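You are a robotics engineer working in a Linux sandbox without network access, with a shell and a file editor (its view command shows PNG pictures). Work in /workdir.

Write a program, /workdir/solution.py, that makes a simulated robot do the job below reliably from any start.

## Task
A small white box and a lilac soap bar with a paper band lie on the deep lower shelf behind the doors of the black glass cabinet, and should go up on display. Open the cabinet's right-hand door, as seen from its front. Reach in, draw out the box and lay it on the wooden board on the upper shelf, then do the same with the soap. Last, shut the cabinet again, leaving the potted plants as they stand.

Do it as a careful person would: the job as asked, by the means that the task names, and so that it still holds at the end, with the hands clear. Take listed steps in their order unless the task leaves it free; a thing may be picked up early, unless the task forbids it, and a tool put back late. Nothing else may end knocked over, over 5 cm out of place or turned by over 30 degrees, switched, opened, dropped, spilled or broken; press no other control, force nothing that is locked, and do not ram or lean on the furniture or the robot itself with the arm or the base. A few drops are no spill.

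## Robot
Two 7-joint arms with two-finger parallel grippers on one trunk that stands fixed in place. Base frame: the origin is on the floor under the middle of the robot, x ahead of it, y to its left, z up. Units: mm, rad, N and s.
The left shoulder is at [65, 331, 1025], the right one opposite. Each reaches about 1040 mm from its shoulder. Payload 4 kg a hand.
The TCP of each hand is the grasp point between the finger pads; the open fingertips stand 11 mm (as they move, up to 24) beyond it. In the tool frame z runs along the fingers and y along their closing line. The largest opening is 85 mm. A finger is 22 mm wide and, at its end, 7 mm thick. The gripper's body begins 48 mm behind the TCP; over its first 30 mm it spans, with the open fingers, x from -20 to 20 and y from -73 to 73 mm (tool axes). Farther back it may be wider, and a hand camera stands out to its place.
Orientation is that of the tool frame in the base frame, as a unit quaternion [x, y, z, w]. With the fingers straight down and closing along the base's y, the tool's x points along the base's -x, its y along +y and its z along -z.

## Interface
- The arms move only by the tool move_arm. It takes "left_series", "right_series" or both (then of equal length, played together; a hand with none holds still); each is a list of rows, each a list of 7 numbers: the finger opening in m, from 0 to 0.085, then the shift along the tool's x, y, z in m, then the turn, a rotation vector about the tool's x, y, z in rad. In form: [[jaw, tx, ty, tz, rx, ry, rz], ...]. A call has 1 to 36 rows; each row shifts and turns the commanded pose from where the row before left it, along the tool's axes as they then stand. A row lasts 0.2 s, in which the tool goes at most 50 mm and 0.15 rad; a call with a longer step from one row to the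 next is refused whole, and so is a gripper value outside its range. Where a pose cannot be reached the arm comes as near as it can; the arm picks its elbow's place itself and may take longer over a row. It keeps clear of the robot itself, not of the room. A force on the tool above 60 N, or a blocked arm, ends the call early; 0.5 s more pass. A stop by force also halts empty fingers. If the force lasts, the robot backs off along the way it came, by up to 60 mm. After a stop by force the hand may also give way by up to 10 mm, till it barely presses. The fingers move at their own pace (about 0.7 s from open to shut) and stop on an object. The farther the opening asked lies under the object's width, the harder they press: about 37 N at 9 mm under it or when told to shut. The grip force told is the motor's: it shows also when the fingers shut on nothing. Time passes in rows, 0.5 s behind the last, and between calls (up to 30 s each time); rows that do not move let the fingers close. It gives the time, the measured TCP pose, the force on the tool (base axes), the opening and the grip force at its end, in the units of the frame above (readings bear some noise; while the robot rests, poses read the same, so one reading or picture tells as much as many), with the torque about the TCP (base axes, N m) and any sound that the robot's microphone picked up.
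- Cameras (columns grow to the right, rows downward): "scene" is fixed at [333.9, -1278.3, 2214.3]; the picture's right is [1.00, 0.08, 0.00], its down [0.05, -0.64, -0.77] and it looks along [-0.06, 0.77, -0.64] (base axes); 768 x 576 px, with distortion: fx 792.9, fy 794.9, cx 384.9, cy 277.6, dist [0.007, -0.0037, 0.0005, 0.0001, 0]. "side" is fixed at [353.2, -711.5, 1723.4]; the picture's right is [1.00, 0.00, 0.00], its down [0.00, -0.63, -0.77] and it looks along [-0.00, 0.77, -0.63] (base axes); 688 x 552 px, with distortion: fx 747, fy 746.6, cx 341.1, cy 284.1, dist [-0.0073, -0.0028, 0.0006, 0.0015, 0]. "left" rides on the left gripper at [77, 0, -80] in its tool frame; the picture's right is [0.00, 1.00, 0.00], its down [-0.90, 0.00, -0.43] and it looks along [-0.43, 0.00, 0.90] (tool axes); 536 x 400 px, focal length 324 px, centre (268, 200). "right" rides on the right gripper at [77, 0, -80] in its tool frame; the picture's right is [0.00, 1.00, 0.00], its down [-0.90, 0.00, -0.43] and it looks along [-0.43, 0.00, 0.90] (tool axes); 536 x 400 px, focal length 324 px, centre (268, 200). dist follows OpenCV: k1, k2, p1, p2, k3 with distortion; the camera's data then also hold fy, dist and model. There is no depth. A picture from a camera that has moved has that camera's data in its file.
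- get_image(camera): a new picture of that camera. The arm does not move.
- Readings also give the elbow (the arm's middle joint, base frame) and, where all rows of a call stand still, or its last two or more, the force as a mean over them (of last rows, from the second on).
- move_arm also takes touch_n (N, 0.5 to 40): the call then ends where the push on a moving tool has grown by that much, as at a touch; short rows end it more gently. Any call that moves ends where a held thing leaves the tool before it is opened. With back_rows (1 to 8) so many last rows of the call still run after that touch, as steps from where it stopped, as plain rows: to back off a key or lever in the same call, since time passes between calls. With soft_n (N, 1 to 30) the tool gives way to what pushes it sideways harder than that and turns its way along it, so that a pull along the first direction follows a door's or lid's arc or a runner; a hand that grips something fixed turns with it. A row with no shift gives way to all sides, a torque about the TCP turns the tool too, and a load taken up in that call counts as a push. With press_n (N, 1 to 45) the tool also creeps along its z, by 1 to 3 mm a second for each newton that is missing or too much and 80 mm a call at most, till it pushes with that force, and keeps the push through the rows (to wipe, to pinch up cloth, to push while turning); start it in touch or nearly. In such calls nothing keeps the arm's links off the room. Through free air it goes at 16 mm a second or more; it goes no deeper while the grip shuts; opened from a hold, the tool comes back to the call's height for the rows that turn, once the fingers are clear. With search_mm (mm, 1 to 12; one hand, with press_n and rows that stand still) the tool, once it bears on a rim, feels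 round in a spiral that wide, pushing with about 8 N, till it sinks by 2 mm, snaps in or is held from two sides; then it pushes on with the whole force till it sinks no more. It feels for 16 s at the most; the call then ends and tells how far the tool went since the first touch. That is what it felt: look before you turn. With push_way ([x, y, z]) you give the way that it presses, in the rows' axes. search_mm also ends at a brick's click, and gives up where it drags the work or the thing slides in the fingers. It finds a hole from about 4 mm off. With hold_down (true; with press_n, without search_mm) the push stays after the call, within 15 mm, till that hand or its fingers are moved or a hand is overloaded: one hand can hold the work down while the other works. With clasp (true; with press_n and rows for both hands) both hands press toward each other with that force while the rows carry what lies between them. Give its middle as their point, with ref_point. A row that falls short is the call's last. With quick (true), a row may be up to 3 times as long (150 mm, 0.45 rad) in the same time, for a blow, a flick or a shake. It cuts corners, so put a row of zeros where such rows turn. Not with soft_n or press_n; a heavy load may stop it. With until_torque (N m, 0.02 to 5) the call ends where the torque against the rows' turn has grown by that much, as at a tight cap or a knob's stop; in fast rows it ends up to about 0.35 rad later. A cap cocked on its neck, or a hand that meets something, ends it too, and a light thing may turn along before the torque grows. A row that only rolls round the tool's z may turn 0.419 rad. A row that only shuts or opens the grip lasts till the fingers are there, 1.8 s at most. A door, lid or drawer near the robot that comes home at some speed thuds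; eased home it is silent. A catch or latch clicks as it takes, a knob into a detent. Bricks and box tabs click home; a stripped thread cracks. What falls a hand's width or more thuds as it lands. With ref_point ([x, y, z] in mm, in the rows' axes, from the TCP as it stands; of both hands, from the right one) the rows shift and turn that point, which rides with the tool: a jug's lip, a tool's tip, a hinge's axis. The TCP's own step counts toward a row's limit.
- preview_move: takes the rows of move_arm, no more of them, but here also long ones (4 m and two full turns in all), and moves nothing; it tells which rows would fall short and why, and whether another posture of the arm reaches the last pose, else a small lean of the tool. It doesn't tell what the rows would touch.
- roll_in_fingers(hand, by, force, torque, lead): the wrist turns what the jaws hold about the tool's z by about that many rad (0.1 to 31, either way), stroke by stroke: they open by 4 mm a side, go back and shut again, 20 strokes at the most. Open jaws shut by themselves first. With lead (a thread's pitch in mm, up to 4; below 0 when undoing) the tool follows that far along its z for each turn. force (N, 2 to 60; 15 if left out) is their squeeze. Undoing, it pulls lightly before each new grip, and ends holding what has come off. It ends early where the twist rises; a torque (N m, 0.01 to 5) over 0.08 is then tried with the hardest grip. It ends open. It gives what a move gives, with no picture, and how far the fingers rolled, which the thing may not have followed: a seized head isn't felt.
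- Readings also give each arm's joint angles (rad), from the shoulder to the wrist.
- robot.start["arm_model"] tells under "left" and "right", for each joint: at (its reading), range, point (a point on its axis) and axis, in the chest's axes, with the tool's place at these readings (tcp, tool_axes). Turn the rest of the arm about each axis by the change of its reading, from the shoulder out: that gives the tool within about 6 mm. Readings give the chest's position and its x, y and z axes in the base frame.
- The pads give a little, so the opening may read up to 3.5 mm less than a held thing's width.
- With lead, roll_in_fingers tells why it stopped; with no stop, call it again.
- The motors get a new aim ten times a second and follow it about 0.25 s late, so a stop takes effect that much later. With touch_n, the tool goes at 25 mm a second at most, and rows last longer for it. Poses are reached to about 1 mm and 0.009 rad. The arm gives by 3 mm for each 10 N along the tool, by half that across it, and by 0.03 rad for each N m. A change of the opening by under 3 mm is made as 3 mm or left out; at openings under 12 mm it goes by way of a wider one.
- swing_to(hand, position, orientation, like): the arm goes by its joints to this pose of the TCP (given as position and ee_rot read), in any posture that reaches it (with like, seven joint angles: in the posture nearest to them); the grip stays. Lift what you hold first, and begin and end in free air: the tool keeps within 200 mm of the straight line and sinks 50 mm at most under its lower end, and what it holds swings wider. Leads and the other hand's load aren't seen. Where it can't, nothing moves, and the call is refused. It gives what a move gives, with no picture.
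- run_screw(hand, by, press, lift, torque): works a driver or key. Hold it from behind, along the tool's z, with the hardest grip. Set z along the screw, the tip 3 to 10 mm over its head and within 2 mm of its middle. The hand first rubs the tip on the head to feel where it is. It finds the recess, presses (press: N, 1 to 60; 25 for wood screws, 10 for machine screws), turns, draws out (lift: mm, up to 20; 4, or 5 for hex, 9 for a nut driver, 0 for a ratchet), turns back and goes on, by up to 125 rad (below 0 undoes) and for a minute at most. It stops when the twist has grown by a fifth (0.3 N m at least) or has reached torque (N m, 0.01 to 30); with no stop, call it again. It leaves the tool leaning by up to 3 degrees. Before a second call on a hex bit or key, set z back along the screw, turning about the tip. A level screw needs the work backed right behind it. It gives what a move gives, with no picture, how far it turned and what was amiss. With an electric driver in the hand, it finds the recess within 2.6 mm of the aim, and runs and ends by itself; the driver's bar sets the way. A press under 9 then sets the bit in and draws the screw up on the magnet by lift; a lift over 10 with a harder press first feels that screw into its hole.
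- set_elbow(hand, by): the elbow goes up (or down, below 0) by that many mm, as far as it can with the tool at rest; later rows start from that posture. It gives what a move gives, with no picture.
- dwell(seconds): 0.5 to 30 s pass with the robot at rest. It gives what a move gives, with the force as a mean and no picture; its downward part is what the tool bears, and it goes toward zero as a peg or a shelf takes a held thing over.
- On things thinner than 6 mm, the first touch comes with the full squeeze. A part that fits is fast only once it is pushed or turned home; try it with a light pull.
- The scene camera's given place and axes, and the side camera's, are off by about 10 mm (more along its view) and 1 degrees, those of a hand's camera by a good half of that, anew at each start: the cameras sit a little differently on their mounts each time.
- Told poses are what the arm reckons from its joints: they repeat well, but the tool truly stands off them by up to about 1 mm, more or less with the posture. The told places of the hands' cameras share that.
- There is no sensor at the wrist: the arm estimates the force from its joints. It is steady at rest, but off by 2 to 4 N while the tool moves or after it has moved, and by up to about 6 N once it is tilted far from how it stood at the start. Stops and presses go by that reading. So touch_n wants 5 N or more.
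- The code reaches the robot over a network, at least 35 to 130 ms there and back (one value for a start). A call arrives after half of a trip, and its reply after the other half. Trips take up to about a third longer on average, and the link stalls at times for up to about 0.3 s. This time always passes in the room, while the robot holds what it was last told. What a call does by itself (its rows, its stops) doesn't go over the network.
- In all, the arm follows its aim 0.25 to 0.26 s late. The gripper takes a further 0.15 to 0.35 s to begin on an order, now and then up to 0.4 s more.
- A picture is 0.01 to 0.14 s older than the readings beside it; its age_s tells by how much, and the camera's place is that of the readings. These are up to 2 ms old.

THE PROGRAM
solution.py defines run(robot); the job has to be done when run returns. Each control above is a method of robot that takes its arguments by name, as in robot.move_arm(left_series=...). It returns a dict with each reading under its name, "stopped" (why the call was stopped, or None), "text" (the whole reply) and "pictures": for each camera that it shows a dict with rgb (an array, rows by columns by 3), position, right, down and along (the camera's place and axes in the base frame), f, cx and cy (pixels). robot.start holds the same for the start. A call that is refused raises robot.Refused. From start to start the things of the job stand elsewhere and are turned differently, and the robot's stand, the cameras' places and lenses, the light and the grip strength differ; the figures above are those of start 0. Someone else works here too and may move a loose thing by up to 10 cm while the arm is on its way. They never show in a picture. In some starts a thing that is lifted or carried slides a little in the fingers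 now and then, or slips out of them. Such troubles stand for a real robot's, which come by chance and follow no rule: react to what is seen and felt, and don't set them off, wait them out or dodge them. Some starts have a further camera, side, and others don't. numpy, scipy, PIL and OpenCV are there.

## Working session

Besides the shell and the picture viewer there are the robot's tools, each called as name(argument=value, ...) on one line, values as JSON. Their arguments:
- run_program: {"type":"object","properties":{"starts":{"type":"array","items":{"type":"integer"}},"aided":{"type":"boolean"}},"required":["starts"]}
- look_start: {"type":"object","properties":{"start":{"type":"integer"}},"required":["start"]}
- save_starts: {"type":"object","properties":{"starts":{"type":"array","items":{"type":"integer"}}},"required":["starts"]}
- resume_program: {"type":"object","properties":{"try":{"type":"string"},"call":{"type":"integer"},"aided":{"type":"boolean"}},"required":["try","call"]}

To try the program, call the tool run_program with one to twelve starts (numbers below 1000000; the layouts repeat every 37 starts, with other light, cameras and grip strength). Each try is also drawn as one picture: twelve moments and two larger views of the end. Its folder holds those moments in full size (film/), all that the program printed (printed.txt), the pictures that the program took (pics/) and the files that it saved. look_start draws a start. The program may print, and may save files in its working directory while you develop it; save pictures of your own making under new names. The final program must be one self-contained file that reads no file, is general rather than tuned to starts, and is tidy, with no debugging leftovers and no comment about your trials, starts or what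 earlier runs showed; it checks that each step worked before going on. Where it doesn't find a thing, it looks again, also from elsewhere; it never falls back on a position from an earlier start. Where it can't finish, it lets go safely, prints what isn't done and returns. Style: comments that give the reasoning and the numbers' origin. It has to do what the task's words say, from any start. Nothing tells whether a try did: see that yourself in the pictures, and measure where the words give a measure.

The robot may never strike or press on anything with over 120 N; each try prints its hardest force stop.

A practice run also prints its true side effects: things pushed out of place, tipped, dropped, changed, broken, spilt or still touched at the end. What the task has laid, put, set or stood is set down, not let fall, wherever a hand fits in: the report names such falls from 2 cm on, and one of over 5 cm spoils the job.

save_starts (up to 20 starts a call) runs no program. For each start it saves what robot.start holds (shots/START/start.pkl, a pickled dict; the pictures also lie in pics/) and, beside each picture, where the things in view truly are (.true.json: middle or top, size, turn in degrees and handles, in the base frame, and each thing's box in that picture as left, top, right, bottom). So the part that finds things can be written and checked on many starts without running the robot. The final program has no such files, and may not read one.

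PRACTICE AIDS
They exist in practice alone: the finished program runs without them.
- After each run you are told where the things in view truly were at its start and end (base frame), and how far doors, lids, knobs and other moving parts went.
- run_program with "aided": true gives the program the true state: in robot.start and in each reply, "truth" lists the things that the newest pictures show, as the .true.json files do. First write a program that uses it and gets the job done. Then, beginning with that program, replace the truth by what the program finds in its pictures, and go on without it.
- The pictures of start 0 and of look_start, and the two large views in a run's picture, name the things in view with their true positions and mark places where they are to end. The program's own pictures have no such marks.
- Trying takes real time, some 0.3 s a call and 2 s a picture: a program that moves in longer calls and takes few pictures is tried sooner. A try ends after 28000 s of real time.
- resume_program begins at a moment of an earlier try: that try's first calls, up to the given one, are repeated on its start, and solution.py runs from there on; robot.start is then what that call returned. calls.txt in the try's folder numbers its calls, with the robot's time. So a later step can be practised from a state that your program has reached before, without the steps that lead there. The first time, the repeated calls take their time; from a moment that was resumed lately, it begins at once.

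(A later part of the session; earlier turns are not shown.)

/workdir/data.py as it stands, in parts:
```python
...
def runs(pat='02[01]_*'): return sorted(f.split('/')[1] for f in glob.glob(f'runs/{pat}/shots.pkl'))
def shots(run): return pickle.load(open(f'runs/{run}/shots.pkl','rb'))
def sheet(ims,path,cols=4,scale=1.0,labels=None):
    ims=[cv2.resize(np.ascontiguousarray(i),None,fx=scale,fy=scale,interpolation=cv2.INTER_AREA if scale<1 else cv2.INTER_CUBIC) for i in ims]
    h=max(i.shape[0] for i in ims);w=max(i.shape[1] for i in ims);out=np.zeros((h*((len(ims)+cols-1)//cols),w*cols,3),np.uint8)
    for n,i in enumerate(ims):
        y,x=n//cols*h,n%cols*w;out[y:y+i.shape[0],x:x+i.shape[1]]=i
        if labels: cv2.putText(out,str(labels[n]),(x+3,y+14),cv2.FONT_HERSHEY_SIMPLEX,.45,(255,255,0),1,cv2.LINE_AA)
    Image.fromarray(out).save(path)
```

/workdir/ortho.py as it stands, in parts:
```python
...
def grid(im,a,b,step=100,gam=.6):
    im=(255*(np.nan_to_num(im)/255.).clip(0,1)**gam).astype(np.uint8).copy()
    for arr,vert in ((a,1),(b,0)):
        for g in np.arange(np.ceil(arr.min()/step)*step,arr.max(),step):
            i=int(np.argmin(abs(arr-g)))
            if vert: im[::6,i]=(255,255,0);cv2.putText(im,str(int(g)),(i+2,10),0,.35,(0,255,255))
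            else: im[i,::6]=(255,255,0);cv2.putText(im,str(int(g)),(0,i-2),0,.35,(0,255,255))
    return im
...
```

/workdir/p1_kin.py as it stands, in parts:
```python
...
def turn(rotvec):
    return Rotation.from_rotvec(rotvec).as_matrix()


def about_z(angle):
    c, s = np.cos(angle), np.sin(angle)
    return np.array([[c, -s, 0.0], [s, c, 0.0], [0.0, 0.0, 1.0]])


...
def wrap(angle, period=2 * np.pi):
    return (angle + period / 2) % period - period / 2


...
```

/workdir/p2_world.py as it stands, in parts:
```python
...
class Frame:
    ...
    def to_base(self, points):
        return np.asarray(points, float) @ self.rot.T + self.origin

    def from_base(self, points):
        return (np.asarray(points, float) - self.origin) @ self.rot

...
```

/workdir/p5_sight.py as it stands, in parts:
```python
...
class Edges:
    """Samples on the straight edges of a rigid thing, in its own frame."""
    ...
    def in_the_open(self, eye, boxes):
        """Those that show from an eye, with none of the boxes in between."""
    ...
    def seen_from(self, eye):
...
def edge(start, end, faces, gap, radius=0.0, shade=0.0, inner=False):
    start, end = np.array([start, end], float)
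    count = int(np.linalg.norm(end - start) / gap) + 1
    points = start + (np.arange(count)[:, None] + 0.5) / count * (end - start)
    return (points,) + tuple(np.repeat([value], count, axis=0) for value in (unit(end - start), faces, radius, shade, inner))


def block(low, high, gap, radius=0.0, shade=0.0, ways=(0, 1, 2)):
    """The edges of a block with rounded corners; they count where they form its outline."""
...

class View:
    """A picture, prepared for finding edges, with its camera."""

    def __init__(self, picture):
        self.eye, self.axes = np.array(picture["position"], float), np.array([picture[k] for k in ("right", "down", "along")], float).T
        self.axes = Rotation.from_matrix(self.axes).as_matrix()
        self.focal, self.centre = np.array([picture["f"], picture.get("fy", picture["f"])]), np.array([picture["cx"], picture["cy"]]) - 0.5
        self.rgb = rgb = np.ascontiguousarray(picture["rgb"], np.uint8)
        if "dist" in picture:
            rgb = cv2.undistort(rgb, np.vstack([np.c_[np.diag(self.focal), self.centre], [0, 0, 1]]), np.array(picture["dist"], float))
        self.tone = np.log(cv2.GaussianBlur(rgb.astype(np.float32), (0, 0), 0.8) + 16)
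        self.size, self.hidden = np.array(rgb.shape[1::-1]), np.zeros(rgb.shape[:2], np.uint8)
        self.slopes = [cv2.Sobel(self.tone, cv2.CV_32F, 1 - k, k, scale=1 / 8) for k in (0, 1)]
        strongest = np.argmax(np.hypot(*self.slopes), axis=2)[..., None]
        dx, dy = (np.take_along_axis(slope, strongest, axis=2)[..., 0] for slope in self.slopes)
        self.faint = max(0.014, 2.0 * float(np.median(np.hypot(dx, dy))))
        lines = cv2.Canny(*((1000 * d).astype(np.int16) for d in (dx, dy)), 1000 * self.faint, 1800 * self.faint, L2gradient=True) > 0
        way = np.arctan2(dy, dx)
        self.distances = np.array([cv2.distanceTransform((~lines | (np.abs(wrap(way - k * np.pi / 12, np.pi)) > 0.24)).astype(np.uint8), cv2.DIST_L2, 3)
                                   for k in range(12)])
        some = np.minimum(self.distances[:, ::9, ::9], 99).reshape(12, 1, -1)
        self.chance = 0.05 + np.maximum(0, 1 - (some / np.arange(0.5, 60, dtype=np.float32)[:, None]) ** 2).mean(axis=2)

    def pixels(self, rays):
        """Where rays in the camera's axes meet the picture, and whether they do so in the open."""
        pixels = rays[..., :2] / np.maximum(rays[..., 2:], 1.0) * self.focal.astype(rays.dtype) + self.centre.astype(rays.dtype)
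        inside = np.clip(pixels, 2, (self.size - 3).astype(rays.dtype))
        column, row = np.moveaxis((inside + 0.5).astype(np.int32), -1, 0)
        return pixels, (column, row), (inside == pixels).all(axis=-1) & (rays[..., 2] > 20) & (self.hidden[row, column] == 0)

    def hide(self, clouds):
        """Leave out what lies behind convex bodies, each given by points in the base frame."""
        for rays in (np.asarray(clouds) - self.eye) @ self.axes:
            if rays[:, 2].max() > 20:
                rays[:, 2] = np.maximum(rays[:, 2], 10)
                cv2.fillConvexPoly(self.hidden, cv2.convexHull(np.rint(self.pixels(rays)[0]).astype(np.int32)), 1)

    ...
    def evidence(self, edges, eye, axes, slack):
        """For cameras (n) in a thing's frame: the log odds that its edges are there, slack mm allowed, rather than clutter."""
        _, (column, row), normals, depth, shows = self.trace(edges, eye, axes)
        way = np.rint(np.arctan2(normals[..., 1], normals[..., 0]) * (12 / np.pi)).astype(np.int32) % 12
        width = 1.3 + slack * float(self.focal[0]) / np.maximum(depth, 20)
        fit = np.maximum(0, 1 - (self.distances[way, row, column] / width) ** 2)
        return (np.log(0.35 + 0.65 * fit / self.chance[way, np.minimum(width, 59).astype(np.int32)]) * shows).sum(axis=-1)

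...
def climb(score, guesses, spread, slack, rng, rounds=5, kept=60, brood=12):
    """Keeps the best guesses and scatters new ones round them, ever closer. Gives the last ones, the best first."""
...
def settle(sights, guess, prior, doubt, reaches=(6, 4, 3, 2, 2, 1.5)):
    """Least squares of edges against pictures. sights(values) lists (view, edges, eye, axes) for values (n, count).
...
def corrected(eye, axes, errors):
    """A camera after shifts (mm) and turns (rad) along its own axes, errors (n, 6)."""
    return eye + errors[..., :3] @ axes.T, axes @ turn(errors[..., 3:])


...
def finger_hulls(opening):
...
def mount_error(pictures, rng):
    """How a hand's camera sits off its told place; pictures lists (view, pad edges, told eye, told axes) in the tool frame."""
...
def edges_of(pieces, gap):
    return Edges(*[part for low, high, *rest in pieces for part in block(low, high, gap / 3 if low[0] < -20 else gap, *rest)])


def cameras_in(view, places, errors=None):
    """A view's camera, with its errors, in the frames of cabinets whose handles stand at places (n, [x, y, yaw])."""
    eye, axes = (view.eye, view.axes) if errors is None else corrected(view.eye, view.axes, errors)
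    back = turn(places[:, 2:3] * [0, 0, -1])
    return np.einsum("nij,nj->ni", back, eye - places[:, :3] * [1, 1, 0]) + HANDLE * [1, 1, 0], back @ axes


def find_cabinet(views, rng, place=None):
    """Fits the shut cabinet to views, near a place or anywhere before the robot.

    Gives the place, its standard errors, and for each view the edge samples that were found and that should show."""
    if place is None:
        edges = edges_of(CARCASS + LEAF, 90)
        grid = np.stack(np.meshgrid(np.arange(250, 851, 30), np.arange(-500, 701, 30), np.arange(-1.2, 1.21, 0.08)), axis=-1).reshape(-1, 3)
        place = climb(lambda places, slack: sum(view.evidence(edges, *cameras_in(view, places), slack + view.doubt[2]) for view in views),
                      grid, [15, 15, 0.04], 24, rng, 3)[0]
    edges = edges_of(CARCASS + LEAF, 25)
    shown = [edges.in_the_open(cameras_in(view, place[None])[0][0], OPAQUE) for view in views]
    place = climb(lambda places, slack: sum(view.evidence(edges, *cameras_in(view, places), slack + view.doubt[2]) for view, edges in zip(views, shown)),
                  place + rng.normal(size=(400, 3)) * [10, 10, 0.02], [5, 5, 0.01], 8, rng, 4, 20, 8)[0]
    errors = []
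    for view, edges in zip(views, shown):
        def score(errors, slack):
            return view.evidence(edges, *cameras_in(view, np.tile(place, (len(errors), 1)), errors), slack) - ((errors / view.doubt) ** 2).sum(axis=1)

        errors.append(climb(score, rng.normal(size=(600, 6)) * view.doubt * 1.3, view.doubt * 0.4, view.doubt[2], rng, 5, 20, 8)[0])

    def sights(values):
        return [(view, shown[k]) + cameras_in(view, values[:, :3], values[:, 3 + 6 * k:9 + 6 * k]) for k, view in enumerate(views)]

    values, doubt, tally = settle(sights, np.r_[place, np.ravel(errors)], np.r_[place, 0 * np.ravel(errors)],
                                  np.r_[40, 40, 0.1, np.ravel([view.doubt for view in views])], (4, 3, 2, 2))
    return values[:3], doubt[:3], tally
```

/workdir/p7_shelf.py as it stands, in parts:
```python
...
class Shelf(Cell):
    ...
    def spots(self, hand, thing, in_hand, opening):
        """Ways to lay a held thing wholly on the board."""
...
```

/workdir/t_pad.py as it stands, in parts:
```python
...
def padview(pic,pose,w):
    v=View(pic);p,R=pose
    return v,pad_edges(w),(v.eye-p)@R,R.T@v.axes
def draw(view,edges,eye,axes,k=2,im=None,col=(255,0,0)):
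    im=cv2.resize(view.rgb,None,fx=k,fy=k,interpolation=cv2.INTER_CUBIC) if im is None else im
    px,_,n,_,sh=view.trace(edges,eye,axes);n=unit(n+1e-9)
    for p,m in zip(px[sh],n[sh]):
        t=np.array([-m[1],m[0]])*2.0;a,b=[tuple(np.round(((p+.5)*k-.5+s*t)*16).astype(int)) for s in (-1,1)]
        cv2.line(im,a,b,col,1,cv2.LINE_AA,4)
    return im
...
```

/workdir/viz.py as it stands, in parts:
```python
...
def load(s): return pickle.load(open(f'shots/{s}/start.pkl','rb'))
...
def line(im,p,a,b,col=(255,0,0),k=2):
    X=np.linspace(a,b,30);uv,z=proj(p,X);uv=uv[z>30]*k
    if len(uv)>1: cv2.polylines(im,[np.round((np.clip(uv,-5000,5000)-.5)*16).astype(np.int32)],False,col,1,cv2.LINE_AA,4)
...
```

```bash
cd /workdir; export OMP_NUM_THREADS=1; cat > tmp/l1.py <<'E'
import sys;sys.path.insert(0,'/workdir')
from cabm import *
ims=[];L=[];rng=np.random.default_rng(int(sys.argv[1]));n=0
for r in data.runs():
    S=[(i,s) for i,s in enumerate(data.shots(r)) if s['tag']=='look'];n+=len(S)
    for j in rng.choice(len(S),min(2,len(S)),replace=False) if S else (): ims.append(S[j][1]['pic']['rgb']);L.append(f'{r[:3]} {r[9:]} {S[j][0]}')
print(n,len(ims));data.sheet(ims[:25],'tmp/m.png',5,.72,L)
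E
python tmp/l1.py 1
```

```text
245 25
```

View /workdir/tmp/m.png

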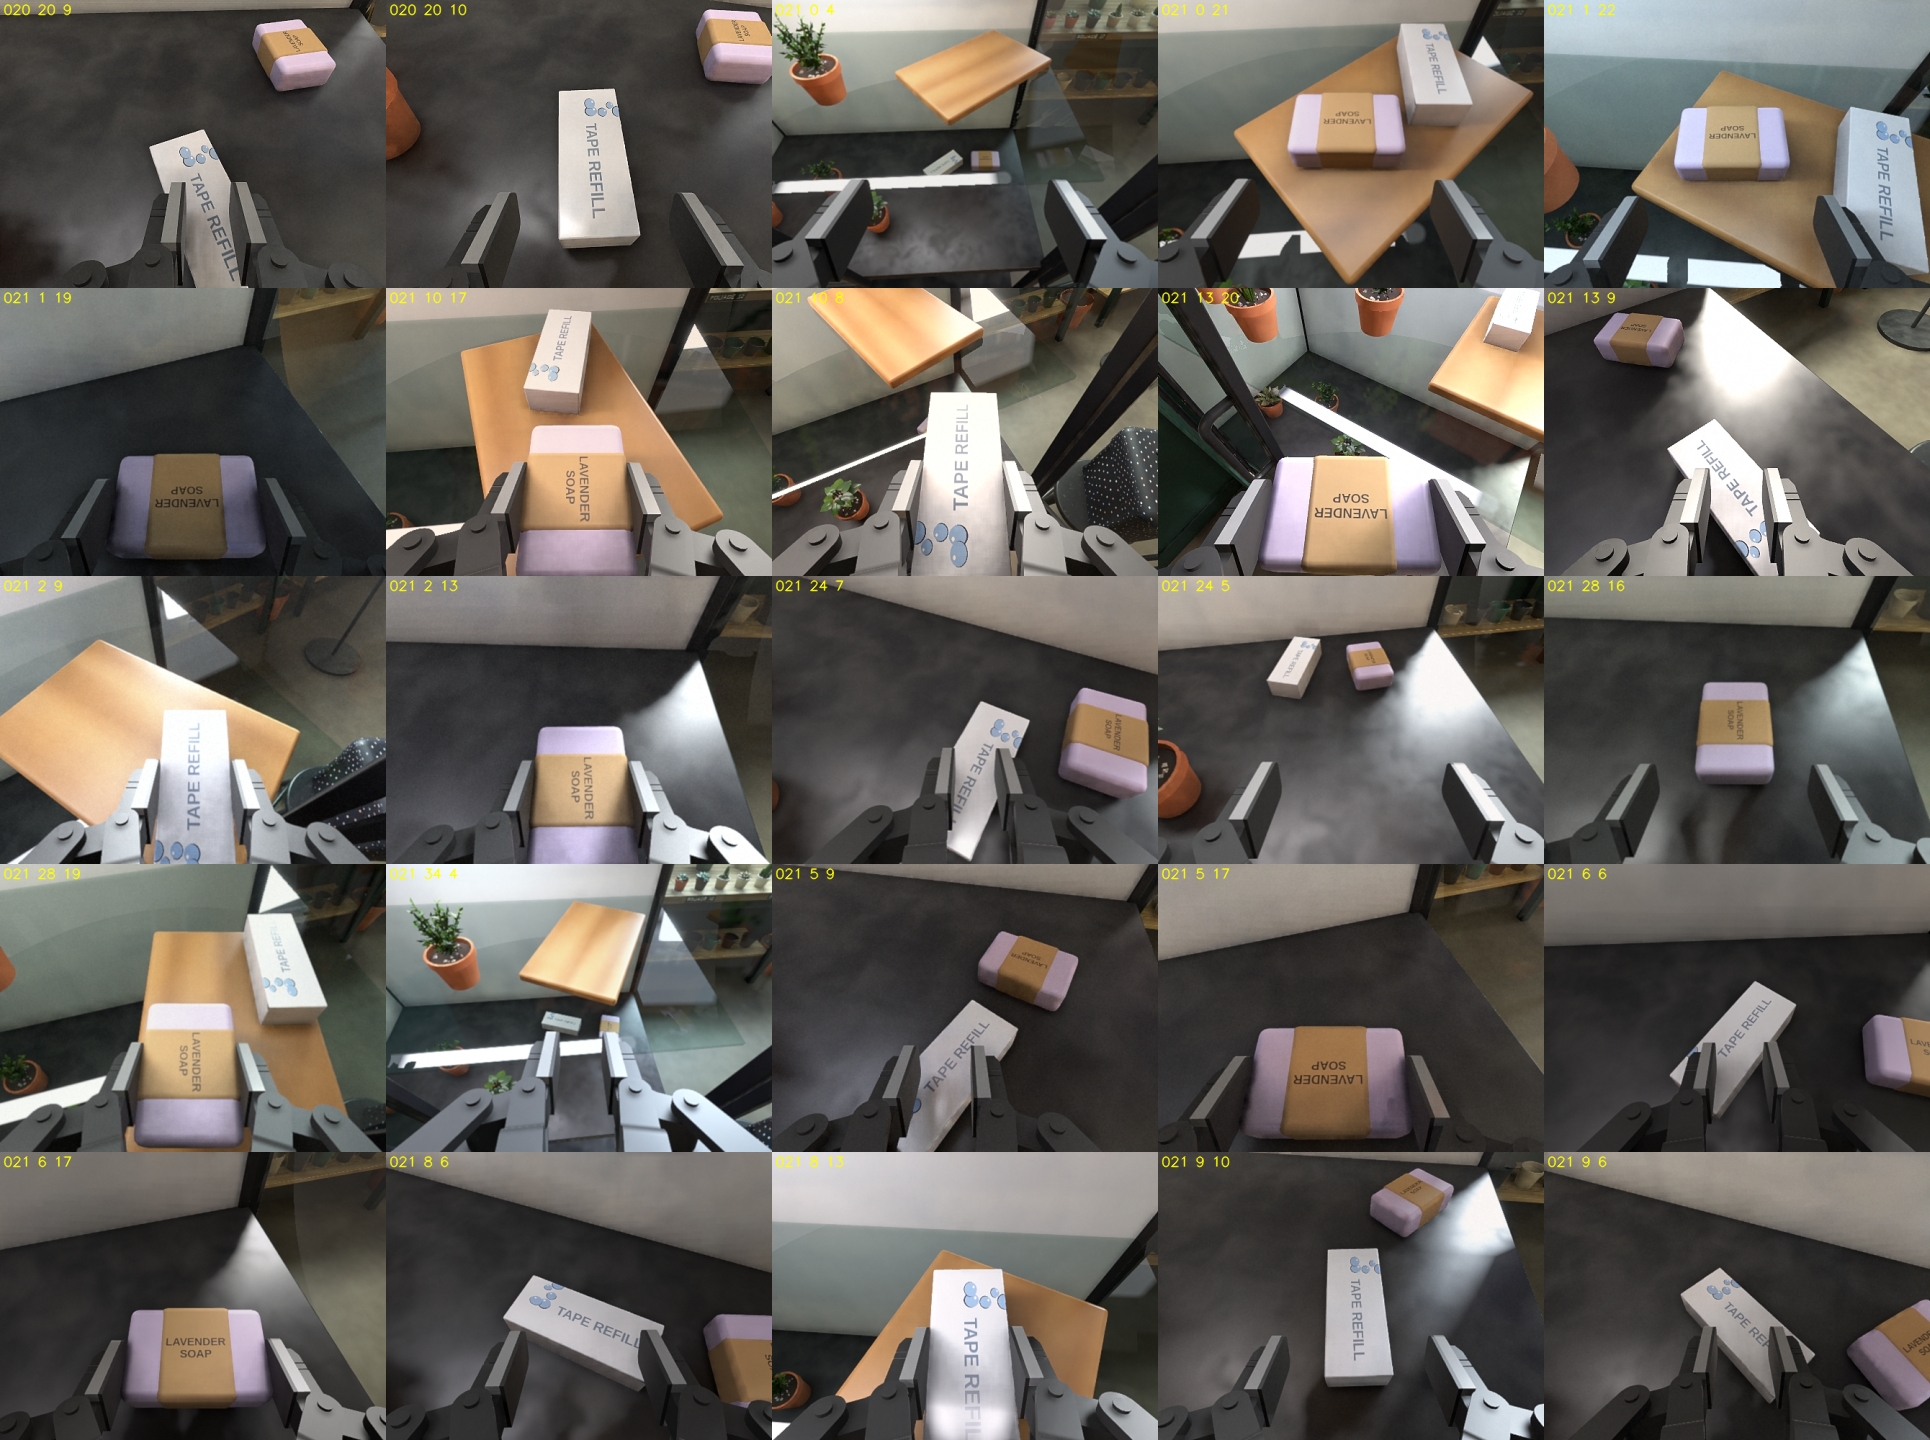

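```bash
cd /workdir; export OMP_NUM_THREADS=1; cat > looks.py <<'E'
from cabm import *
SIZE=dict(box=(100,40,26),soap=(75,50,26),board=(220,140,14))
def lookviews(pat='02[01]_*'):
    rng=np.random.default_rng(0)
    for r in data.runs(pat):
        S=data.shots(r);err={};st=viz.load(int(r[9:]))
        for s in S:
            if s['tag']=='start':
                P=padview(s['pic'],s['pose'],min(85,s['width']));err[s['hand']]=corrected(P[2],P[3],mount_error([P],rng)[0])
        for i,s in enumerate(S):
            if s['tag']=='look' and s['hand'] in err:
                v=View(s['pic']);p,R=s['pose'];v.eye,v.axes=p+R@err[s['hand']][0],R@err[s['hand']][1];cab=Frame(*s['cab'])
                v.hide(finger_hulls(s['width'])@R.T+p)
                T={t['name'].split()[-1]:np.r_[cab.from_base(t['centre']),wrap(np.radians(t['yaw'])-cab.yaw,np.pi)] for t in s['truth'] if t['name'].split()[-1] in SIZE}
                yield f'{r[:3]} {r[9:]} {i}',s,v,cab,T
E
cat > tmp/l2.py <<'E'
import sys;sys.path.insert(0,'/workdir')
from looks import *
import matplotlib;matplotlib.use('Agg');import matplotlib.pyplot as plt
D={k:[] for k in('box','lilac','band','board','all','wall')}
for n,s,v,cab,T in lookviews():
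    med=np.median(v.tone[::7,::7].reshape(-1,3)-v.tone[::7,::7,1].reshape(-1,1),axis=0)
    for name,t in T.items():
        sx,sy,sz=SIZE[name];g=np.stack(np.meshgrid(np.linspace(-.42,.42,9)*sx,np.linspace(-.35,.35,5)*sy,[sz/2]),-1).reshape(-1,3)
        P=cab.to_base(g@about_z(t[3]).T+t[:3]);px,(c,r),ok=v.pixels((P-v.eye)@v.axes)
        if name=='board' and (cab.from_base(v.eye)[2]<1100 or s['held']): continue
        for k,m in ([(name,ok)] if name!='soap' else [('lilac',ok&(abs(g[:,0])>22)),('band',ok&(abs(g[:,0])<12))]):
            if m.sum()>8: D[k].append(np.r_[np.median(v.tone[r[m],c[m]],axis=0),med])
    D['all']+=[np.r_[x,med] for x in v.tone[5::60,5::60].reshape(-1,3)]
f,ax=plt.subplots(2,2,figsize=(18,16))
for k,col in (('all','0.8'),('box','k'),('lilac','m'),('band','y'),('board','r')):
    d=np.array(D[k]);a,b=d[:,0]-d[:,1],d[:,2]-d[:,1]
    ax[0,0].plot(a,b,'.',color=col,ms=4);ax[0,1].plot(a-d[:,3],b-d[:,5],'.',color=col,ms=4);ax[1,0].plot(a+b,d[:,1],'.',color=col,ms=4);ax[1,1].plot(a-b,d[:,1],'.',color=col,ms=4)
for a in ax.ravel(): a.grid()
plt.tight_layout();plt.savefig('tmp/m.png',dpi=80)
E
python tmp/l2.py
```

```text
Traceback (most recent call last):
  File "/workdir/tmp/l2.py", line 3, in <module>
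    import matplotlib;matplotlib.use('Agg');import matplotlib.pyplot as plt
    ^^^^^^^^^^^^^^^^^
ModuleNotFoundError: No module named 'matplotlib'
```

View /workdir/tmp/m.png

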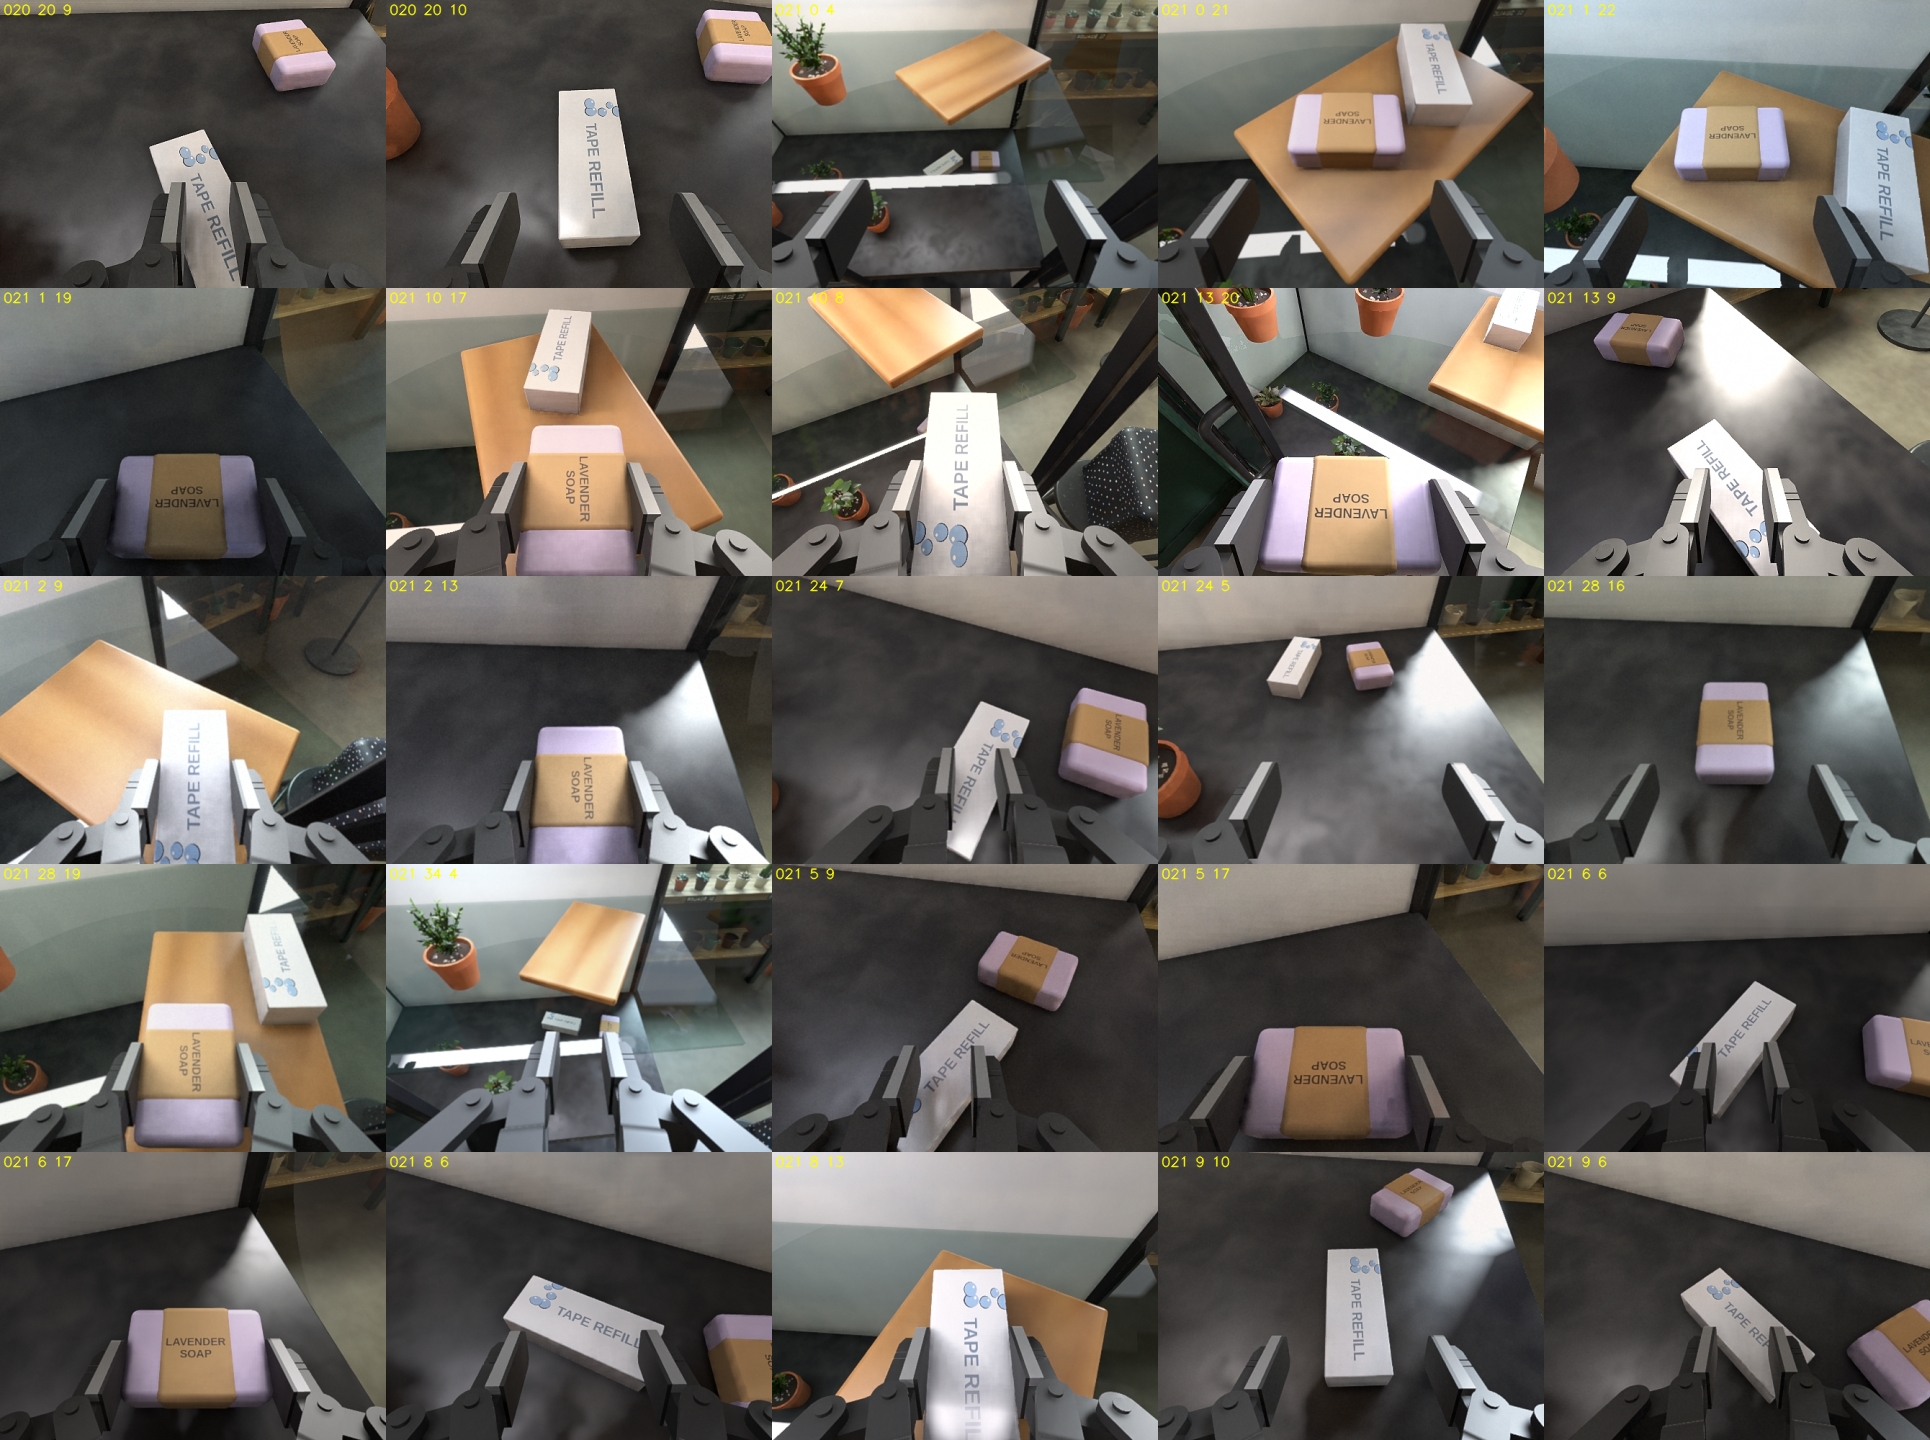

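```bash
cd /workdir; export OMP_NUM_THREADS=1; python - <<'E'
s=open('tmp/l2.py').read()
s=s.replace("import matplotlib;matplotlib.use('Agg');import matplotlib.pyplot as plt\n","")
s=s[:s.index("f,ax=plt")]+'''
def plot(fx,fy,xr,yr):
    im=np.full((600,600,3),255,np.uint8);X=lambda x:int((x-xr[0])/(xr[1]-xr[0])*600);Y=lambda y:int((yr[1]-y)/(yr[1]-yr[0])*600)
    for x in np.arange(np.ceil(xr[0]*5)/5,xr[1],.2): cv2.line(im,(X(x),0),(X(x),600),(220,220,255),1);cv2.putText(im,f'{x:.1f}',(X(x),595),0,.4,(0,0,0))
    for y in np.arange(np.ceil(yr[0]*5)/5,yr[1],.2): cv2.line(im,(0,Y(y)),(600,Y(y)),(220,220,255),1);cv2.putText(im,f'{y:.1f}',(0,Y(y)),0,.4,(0,0,0))
    for k,col in (('all',(190,190,190)),('box',(0,0,0)),('lilac',(200,0,255)),('band',(0,160,0)),('board',(255,0,0))):
        d=np.array(D[k])
        for x,y in zip(fx(d),fy(d)): cv2.circle(im,(X(x),Y(y)),1 if k=='all' else 2,col,-1)
    return im
a=lambda d:d[:,0]-d[:,1];b=lambda d:d[:,2]-d[:,1]
data.sheet([plot(a,b,(-.4,.8),(-.8,.5)),plot(lambda d:a(d)-d[:,3],lambda d:b(d)-d[:,5],(-.4,.8),(-.8,.5)),plot(lambda d:a(d)+b(d),lambda d:d[:,1],(-.6,.7),(3,5.7))],'tmp/m.png',3)
'''
open('tmp/l2.py','w').write(s)
E
python tmp/l2.py
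```

```text
(no output)
```

View /workdir/tmp/m.png

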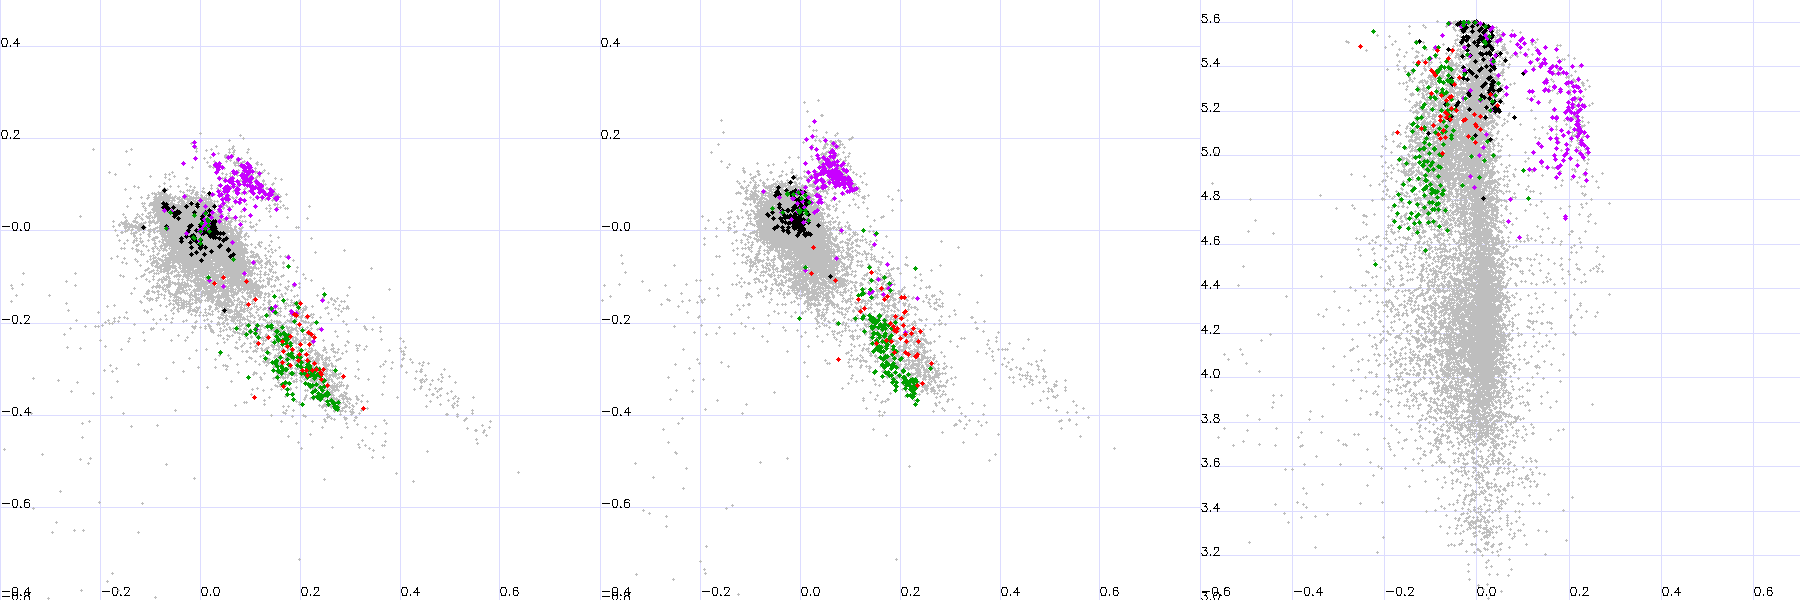

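```bash
cd /workdir; export OMP_NUM_THREADS=1; python - <<'E'
s=open('p5_sight.py').read()
s=s.replace('''    def pixels(self, rays):''','''        red, green, blue = np.moveaxis(self.tone, 2, 0)
        warm, purple, glare = red - blue, red + blue - 2 * green, 0.7 * ramp(np.maximum(red, blue), 5.52, 5.58)
        self.paint = np.array([ramp(green, 4.5, 4.9) * ramp(warm, 0.3, 0.15) * ramp(purple, 0.16, 0.09),
                               np.maximum(ramp(purple, 0.04, 0.11) * ramp(warm, 0.3, 0.15), glare), np.maximum(ramp(warm, 0.1, 0.25), glare)])

    def camera(self, origins, yaws, errors=None):
        """The camera, with its errors, as it stands in level frames (n)."""
        eye, axes = (self.eye, self.axes) if errors is None else corrected(self.eye, self.axes, errors)
        back = turn(np.multiply.outer(yaws, [0, 0, -1]))
        return np.einsum("...ij,...j->...i", back, eye - origins), back @ axes

    def painted(self, spots, paints, eye, axes):
        """How well the picture has their paint (0..1) at spots on a thing, and which of them show."""
        _, (column, row), clear = self.pixels((spots - eye[..., None, :]) @ axes)
        return self.paint[paints, row, column], clear

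    def pixels(self, rays):''').replace(".mean(axis=2)\n\n        red,",".mean(axis=2)\n        red,")
s=s.replace('''class View:''','''def ramp(values, zero, one):
    return np.clip((values - zero) / (one - zero), 0, 1)


class View:''')
a=s.index("    eye, axes = (view.eye, view.axes) if errors is None");b=s.index("def find_cabinet")
s=s[:a]+'''    eye, axes = view.camera(places * [1, 1, 0], places[:, 2], errors)
    return eye + HANDLE * [1, 1, 0], axes


'''+s[b:]
s=s.replace("sum(view.evidence(edges, *cameras_in(view, places), slack + view.doubt[2]) for view, edges in zip(views, shown))","sum(view.evidence(edges, *cameras_in(view, places), slack + view.doubt[2]) / view.doubt[0] for view, edges in zip(views, shown))")
s+='''

WHITE, LILAC, TAN = range(3)


class Looks:
    """A block's outline and the paint on its top, about its middle."""

    def __init__(self, size, rounding, paint, band=0.0):
        half, gap, (x, y, z) = size / 2, size[0] / 14, np.eye(3)
        parts = block(-half, half, gap, rounding)
        for side in (-1, 1) if band else ():
            parts.append(edge((side * band, rounding - half[1], half[2]), (side * band, half[1] - rounding, half[2]), (side * x, z), gap, inner=True))
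        self.edges = Edges(*parts)
        self.spots = np.array([(a, b, 1) for a in (-0.8, -0.65, -0.25, 0, 0.25, 0.65, 0.8) for b in (-0.7, 0, 0.7)]) * half
        self.paints = np.where(np.abs(self.spots[:, 0]) < band, TAN, paint)

    def colour(self, view, eye, axes):
        fit, shows = view.painted(self.spots, self.paints, eye, axes)
        return (np.log(0.15 + 1.5 * fit) * shows).sum(axis=-1)

    def odds(self, view, eye, axes, slack):
        return view.evidence(self.edges, eye, axes, slack) + self.colour(view, eye, axes)

    def fit(self, view, camera, place):
        """Settles a place (u, v, yaw). Gives it, its odds, its standard errors, and the shares of the outline that show and that are found."""
        place, doubt, tally = settle(lambda places: [(view, self.edges) + camera(places)], place, place, np.array([6.0, 6.0, 0.15]), (6, 4, 3, 2, 2))
        (found, shown), whole = tally[0], self.edges.seen_from(camera(place)[0])[2].sum()
        return place, self.odds(view, *camera(place), 0.6), doubt, shown / whole, found / max(shown, 1)

    def search(self, view, camera, grid, rng):
        grid = grid[np.argsort(-self.colour(view, *camera(grid)))[:len(grid) // 4]]
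        return self.fit(view, camera, climb(lambda places, slack: self.odds(view, *camera(places), slack), grid, [6, 6, 0.1], 9, rng, 6, 50, 10)[0])
'''
open('p5_sight.py','w').write(s)
E
cat > t_things.py <<'E'
from looks import *
import pickle
np.set_printoptions(suppress=True,linewidth=200)
LK=dict(box=Looks(np.array([100.,40,26]),.5,WHITE),soap=Looks(np.array([75.,50,26]),4,LILAC,18),board=Looks(np.array([220.,140,14]),2,TAN))
grid=np.stack(np.meshgrid(np.arange(25,400,12),np.arange(15,400,12),np.arange(18)*np.pi/18),-1).reshape(-1,3)
out=[];t0=time.time()
for n,s,v,cab,T in lookviews():
    rng=np.random.default_rng(0);upper=v.eye[2]>UPPER+60;held=s['held'] and s['held'][0]
    if held:
        t=T.get(held)
        if t is not None: v.hide([cab.to_base((np.array(list(np.ndindex(2,2,2)))-.5)*(np.array(SIZE[held])+10)@about_z(t[3]).T+t[:3])])
    for name in ('box','soap','board')[:2+upper]:
        if name==held: continue
        z=(UPPER if name=='board' else BOARD_TOP if upper else LOWER)+SIZE[name][2]/2
        cam=lambda P:v.camera(cab.to_base(P*[1,1,0]+[0,0,z]),P[...,2]+cab.yaw)
        p,odds,sd,shown,found=LK[name].search(v,cam,grid,rng);t=T.get(name)
        there=t is not None and abs(t[2]-z)<4
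        if t is not None and 4<=abs(t[2]-z)<60: continue
        e=np.r_[p[:2]-t[:2],np.degrees(wrap(p[2]-t[3],np.pi))] if there else np.full(3,np.nan)
        tr=LK[name].fit(v,cam,t[[0,1,3]]) if there else None
        out.append(dict(n=n,name=name,there=there,e=e,odds=odds,sd=sd,shown=shown,found=found,tr=tr,p=p,z=z,col=LK[name].colour(v,*cam(p))))
print(time.time()-t0);pickle.dump(out,open('tmp/things.pkl','wb'))
E
cat > tmp/rep.py <<'E'
import pickle,numpy as np
np.set_printoptions(suppress=True,linewidth=200)
O=pickle.load(open('tmp/things.pkl','rb'))
for name in ('box','soap','board'):
    o=[x for x in O if x['name']==name];good=[x for x in o if x['there'] and np.hypot(*x['e'][:2])<5 and abs(x['e'][2])<4]
    E=np.array([x['e'] for x in good]);print(name,len(o),'there',sum(x['there'] for x in o),'good',len(good),E.mean(0).round(2),E.std(0).round(2),np.abs(E).max(0).round(1))
    for k in ('odds','shown','found','col'): print('  good',k,np.percentile([x[k] for x in good],[0,2,5,10,25,50,100]).round(2))
    ab=[x for x in o if not x['there']]
    for x in sorted(ab,key=lambda x:-x['odds'])[:4]: print('  absent',x['n'],round(x['odds']),round(x['col']),round(x['shown'],2),round(x['found'],2),x['sd'].round(2))
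    for x in o:
        if x['there'] and not any(x is g for g in good) and (x['tr'][3]>.1 or x['odds']>30): print('  BAD',x['n'],x['e'].round(1),round(x['odds']),round(x['col']),round(x['shown'],2),round(x['found'],2),x['sd'].round(2),'| true',round(x['tr'][1]),round(x['tr'][3],2),round(x['tr'][4],2))
E
python t_things.py; python tmp/rep.py
```

```text
94.71455264091492
box 192 there 107 good 105 [-0.5  -0.32  0.08] [1.15 0.88 0.4 ] [4.1 2.8 1.3]
  good odds [ 28.37  34.74  41.28  54.02  67.8   82.63 120.3 ]
  good shown [0.29 0.38 0.44 0.5  0.62 1.   1.  ]
  good found [0.74 0.83 0.85 0.88 0.93 0.98 1.  ]
  good col [-1.44  1.62  4.11  6.42  7.51 10.52 10.52]
  absent 021 13 4 35 6 1.0 0.56 [0.96 0.38 0.01]
  absent 021 28 4 32 11 1.0 0.54 [0.89 0.49 0.01]
  absent 021 24 15 30 1 0.46 0.73 [0.78 0.86 0.  ]
  absent 021 9 4 28 11 1.0 0.5 [0.86 5.97 0.02]
  BAD 021 5 18 [-5.   0.2  0.8] 70 8 0.75 0.97 [0.65 0.25 0.01] | true 73 0.73 0.94
soap 195 there 122 good 119 [-0.75  0.12 -0.09] [1.16 0.71 0.68] [4.6 2.2 3.6]
  good odds [ 34.12  40.24  63.88  78.84 101.36 128.2  156.69]
  good shown [0.24 0.26 0.44 0.54 0.77 1.   1.  ]
  good found [0.76 0.84 0.86 0.91 0.95 0.98 1.  ]
  good col [-1.16  0.86  3.46  5.91  7.51 10.4  10.52]
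  absent 021 10 9 28 4 0.47 0.61 [0.2  0.15 0.01]
  absent 021 8 4 26 -2 0.29 0.68 [1.08 0.65 0.02]
  absent 021 6 14 25 0 0.2 1.0 [0.65 6.   0.03]
  absent 021 2 10 25 0 0.23 0.87 [0.69 6.   0.04]
  BAD 021 1 23 [-4.4 -2.5 -0.5] 125 7 1.0 0.98 [0.56 0.25 0.02] | true 124 1.0 0.98
board 85 there 85 good 71 [-1.01 -0.09 -0.1 ] [1.69 1.36 0.59] [4.8 3.8 2. ]
  good odds [ 14.58  17.16  18.67  21.82  28.97  36.55 106.1 ]
  good shown [0.24 0.33 0.36 0.4  0.57 0.73 1.  ]
  good found [0.48 0.5  0.53 0.56 0.63 0.77 1.  ]
  good col [-6.42 -4.2  -0.92  0.5   2.    5.51 10.52]
  BAD 021 0 21 [-57.4   5.6  89.8] 29 2 0.62 0.63 [0.28 0.25 0.  ] | true 38 0.94 0.53
  BAD 021 1 15 [-3.9 -4.   0.1] 34 5 0.5 0.78 [0.29 0.34 0.  ] | true 34 0.52 0.83
  BAD 021 1 21 [-24.9  50.5  89.5] 20 3 0.41 0.74 [0.36 0.53 0.01] | true 19 0.35 0.81
  BAD 021 13 23 [11.7  0.2 -0.2] 81 9 1.0 0.9 [0.49 0.32 0.  ] | true 78 1.0 0.9
  BAD 021 2 4 [-7.3 -2.1 -0.3] 24 -7 0.98 0.66 [0.54 0.35 0.  ] | true 17 1.0 0.58
  BAD 021 24 4 [164.  225.7 -79.3] 0 0 0.0 0.0 [6.   6.   0.15] | true 77 1.0 0.96
  BAD 021 5 18 [-7.  -3.6 -0.4] 29 3 0.94 0.53 [0.39 0.34 0.  ] | true 28 0.9 0.56
  BAD 021 5 19 [-6.6 -1.1 -0.1] 23 -2 0.67 0.58 [0.5 0.4 0. ] | true -4 0.67 0.35
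  BAD 021 6 12 [-6.1  1.2 -0.9] 42 5 0.88 0.69 [0.65 0.3  0.  ] | true 36 0.88 0.64
  BAD 021 8 12 [ 8.8 -3.3  0.1] 69 7 0.67 0.88 [0.42 0.39 0.  ] | true 66 0.69 0.88
  BAD 021 9 13 [-3.  -4.2  0.5] 31 5 0.48 0.83 [0.27 0.36 0.  ] | true 32 0.46 0.82
  BAD 021 9 14 [-1.7 -5.   1.2] 27 4 0.69 0.67 [0.19 0.32 0.  ] | true 13 0.71 0.41
  BAD 021 9 19 [-37.2  42.5 -89.6] 32 1 0.43 0.9 [0.31 0.3  0.  ] | true 34 0.41 1.0
  BAD 021 9 20 [-37.5  42.6 -89.7] 28 3 0.5 0.87 [0.37 0.28 0.  ] | true 20 0.56 0.59
```

```bash
cd /workdir; export OMP_NUM_THREADS=1; cat > tmp/l3.py <<'E'
import sys;sys.path.insert(0,'/workdir')
from looks import *
LK=dict(box=Looks(np.array([100.,40,26]),.5,WHITE),soap=Looks(np.array([75.,50,26]),4,LILAC,18),board=Looks(np.array([220.,140,14]),2,TAN))
want=[a.replace('_',' ') for a in sys.argv[1:]];ims=[];L=[]
for n,s,v,cab,T in lookviews():
    if n[4:] in want:
        im=None
        for name,t in T.items(): im=draw(v,LK[name].edges,*v.camera(cab.to_base(t[:3]),t[3]+cab.yaw),2,im,(0,0,255))
        im=draw(v,edges_of(CARCASS,10).in_the_open(cab.from_base(v.eye),OPAQUE[:-4]),*v.camera(cab.origin,cab.yaw),2,im)
        ims.append(im);L.append(n)
data.sheet(ims,'tmp/m.png',3,.62,L)
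E
python tmp/l3.py 24_4 13_23 2_4 5_18 8_12 0_21 9_19 6_12 9_14
```

```text
(no output)
```

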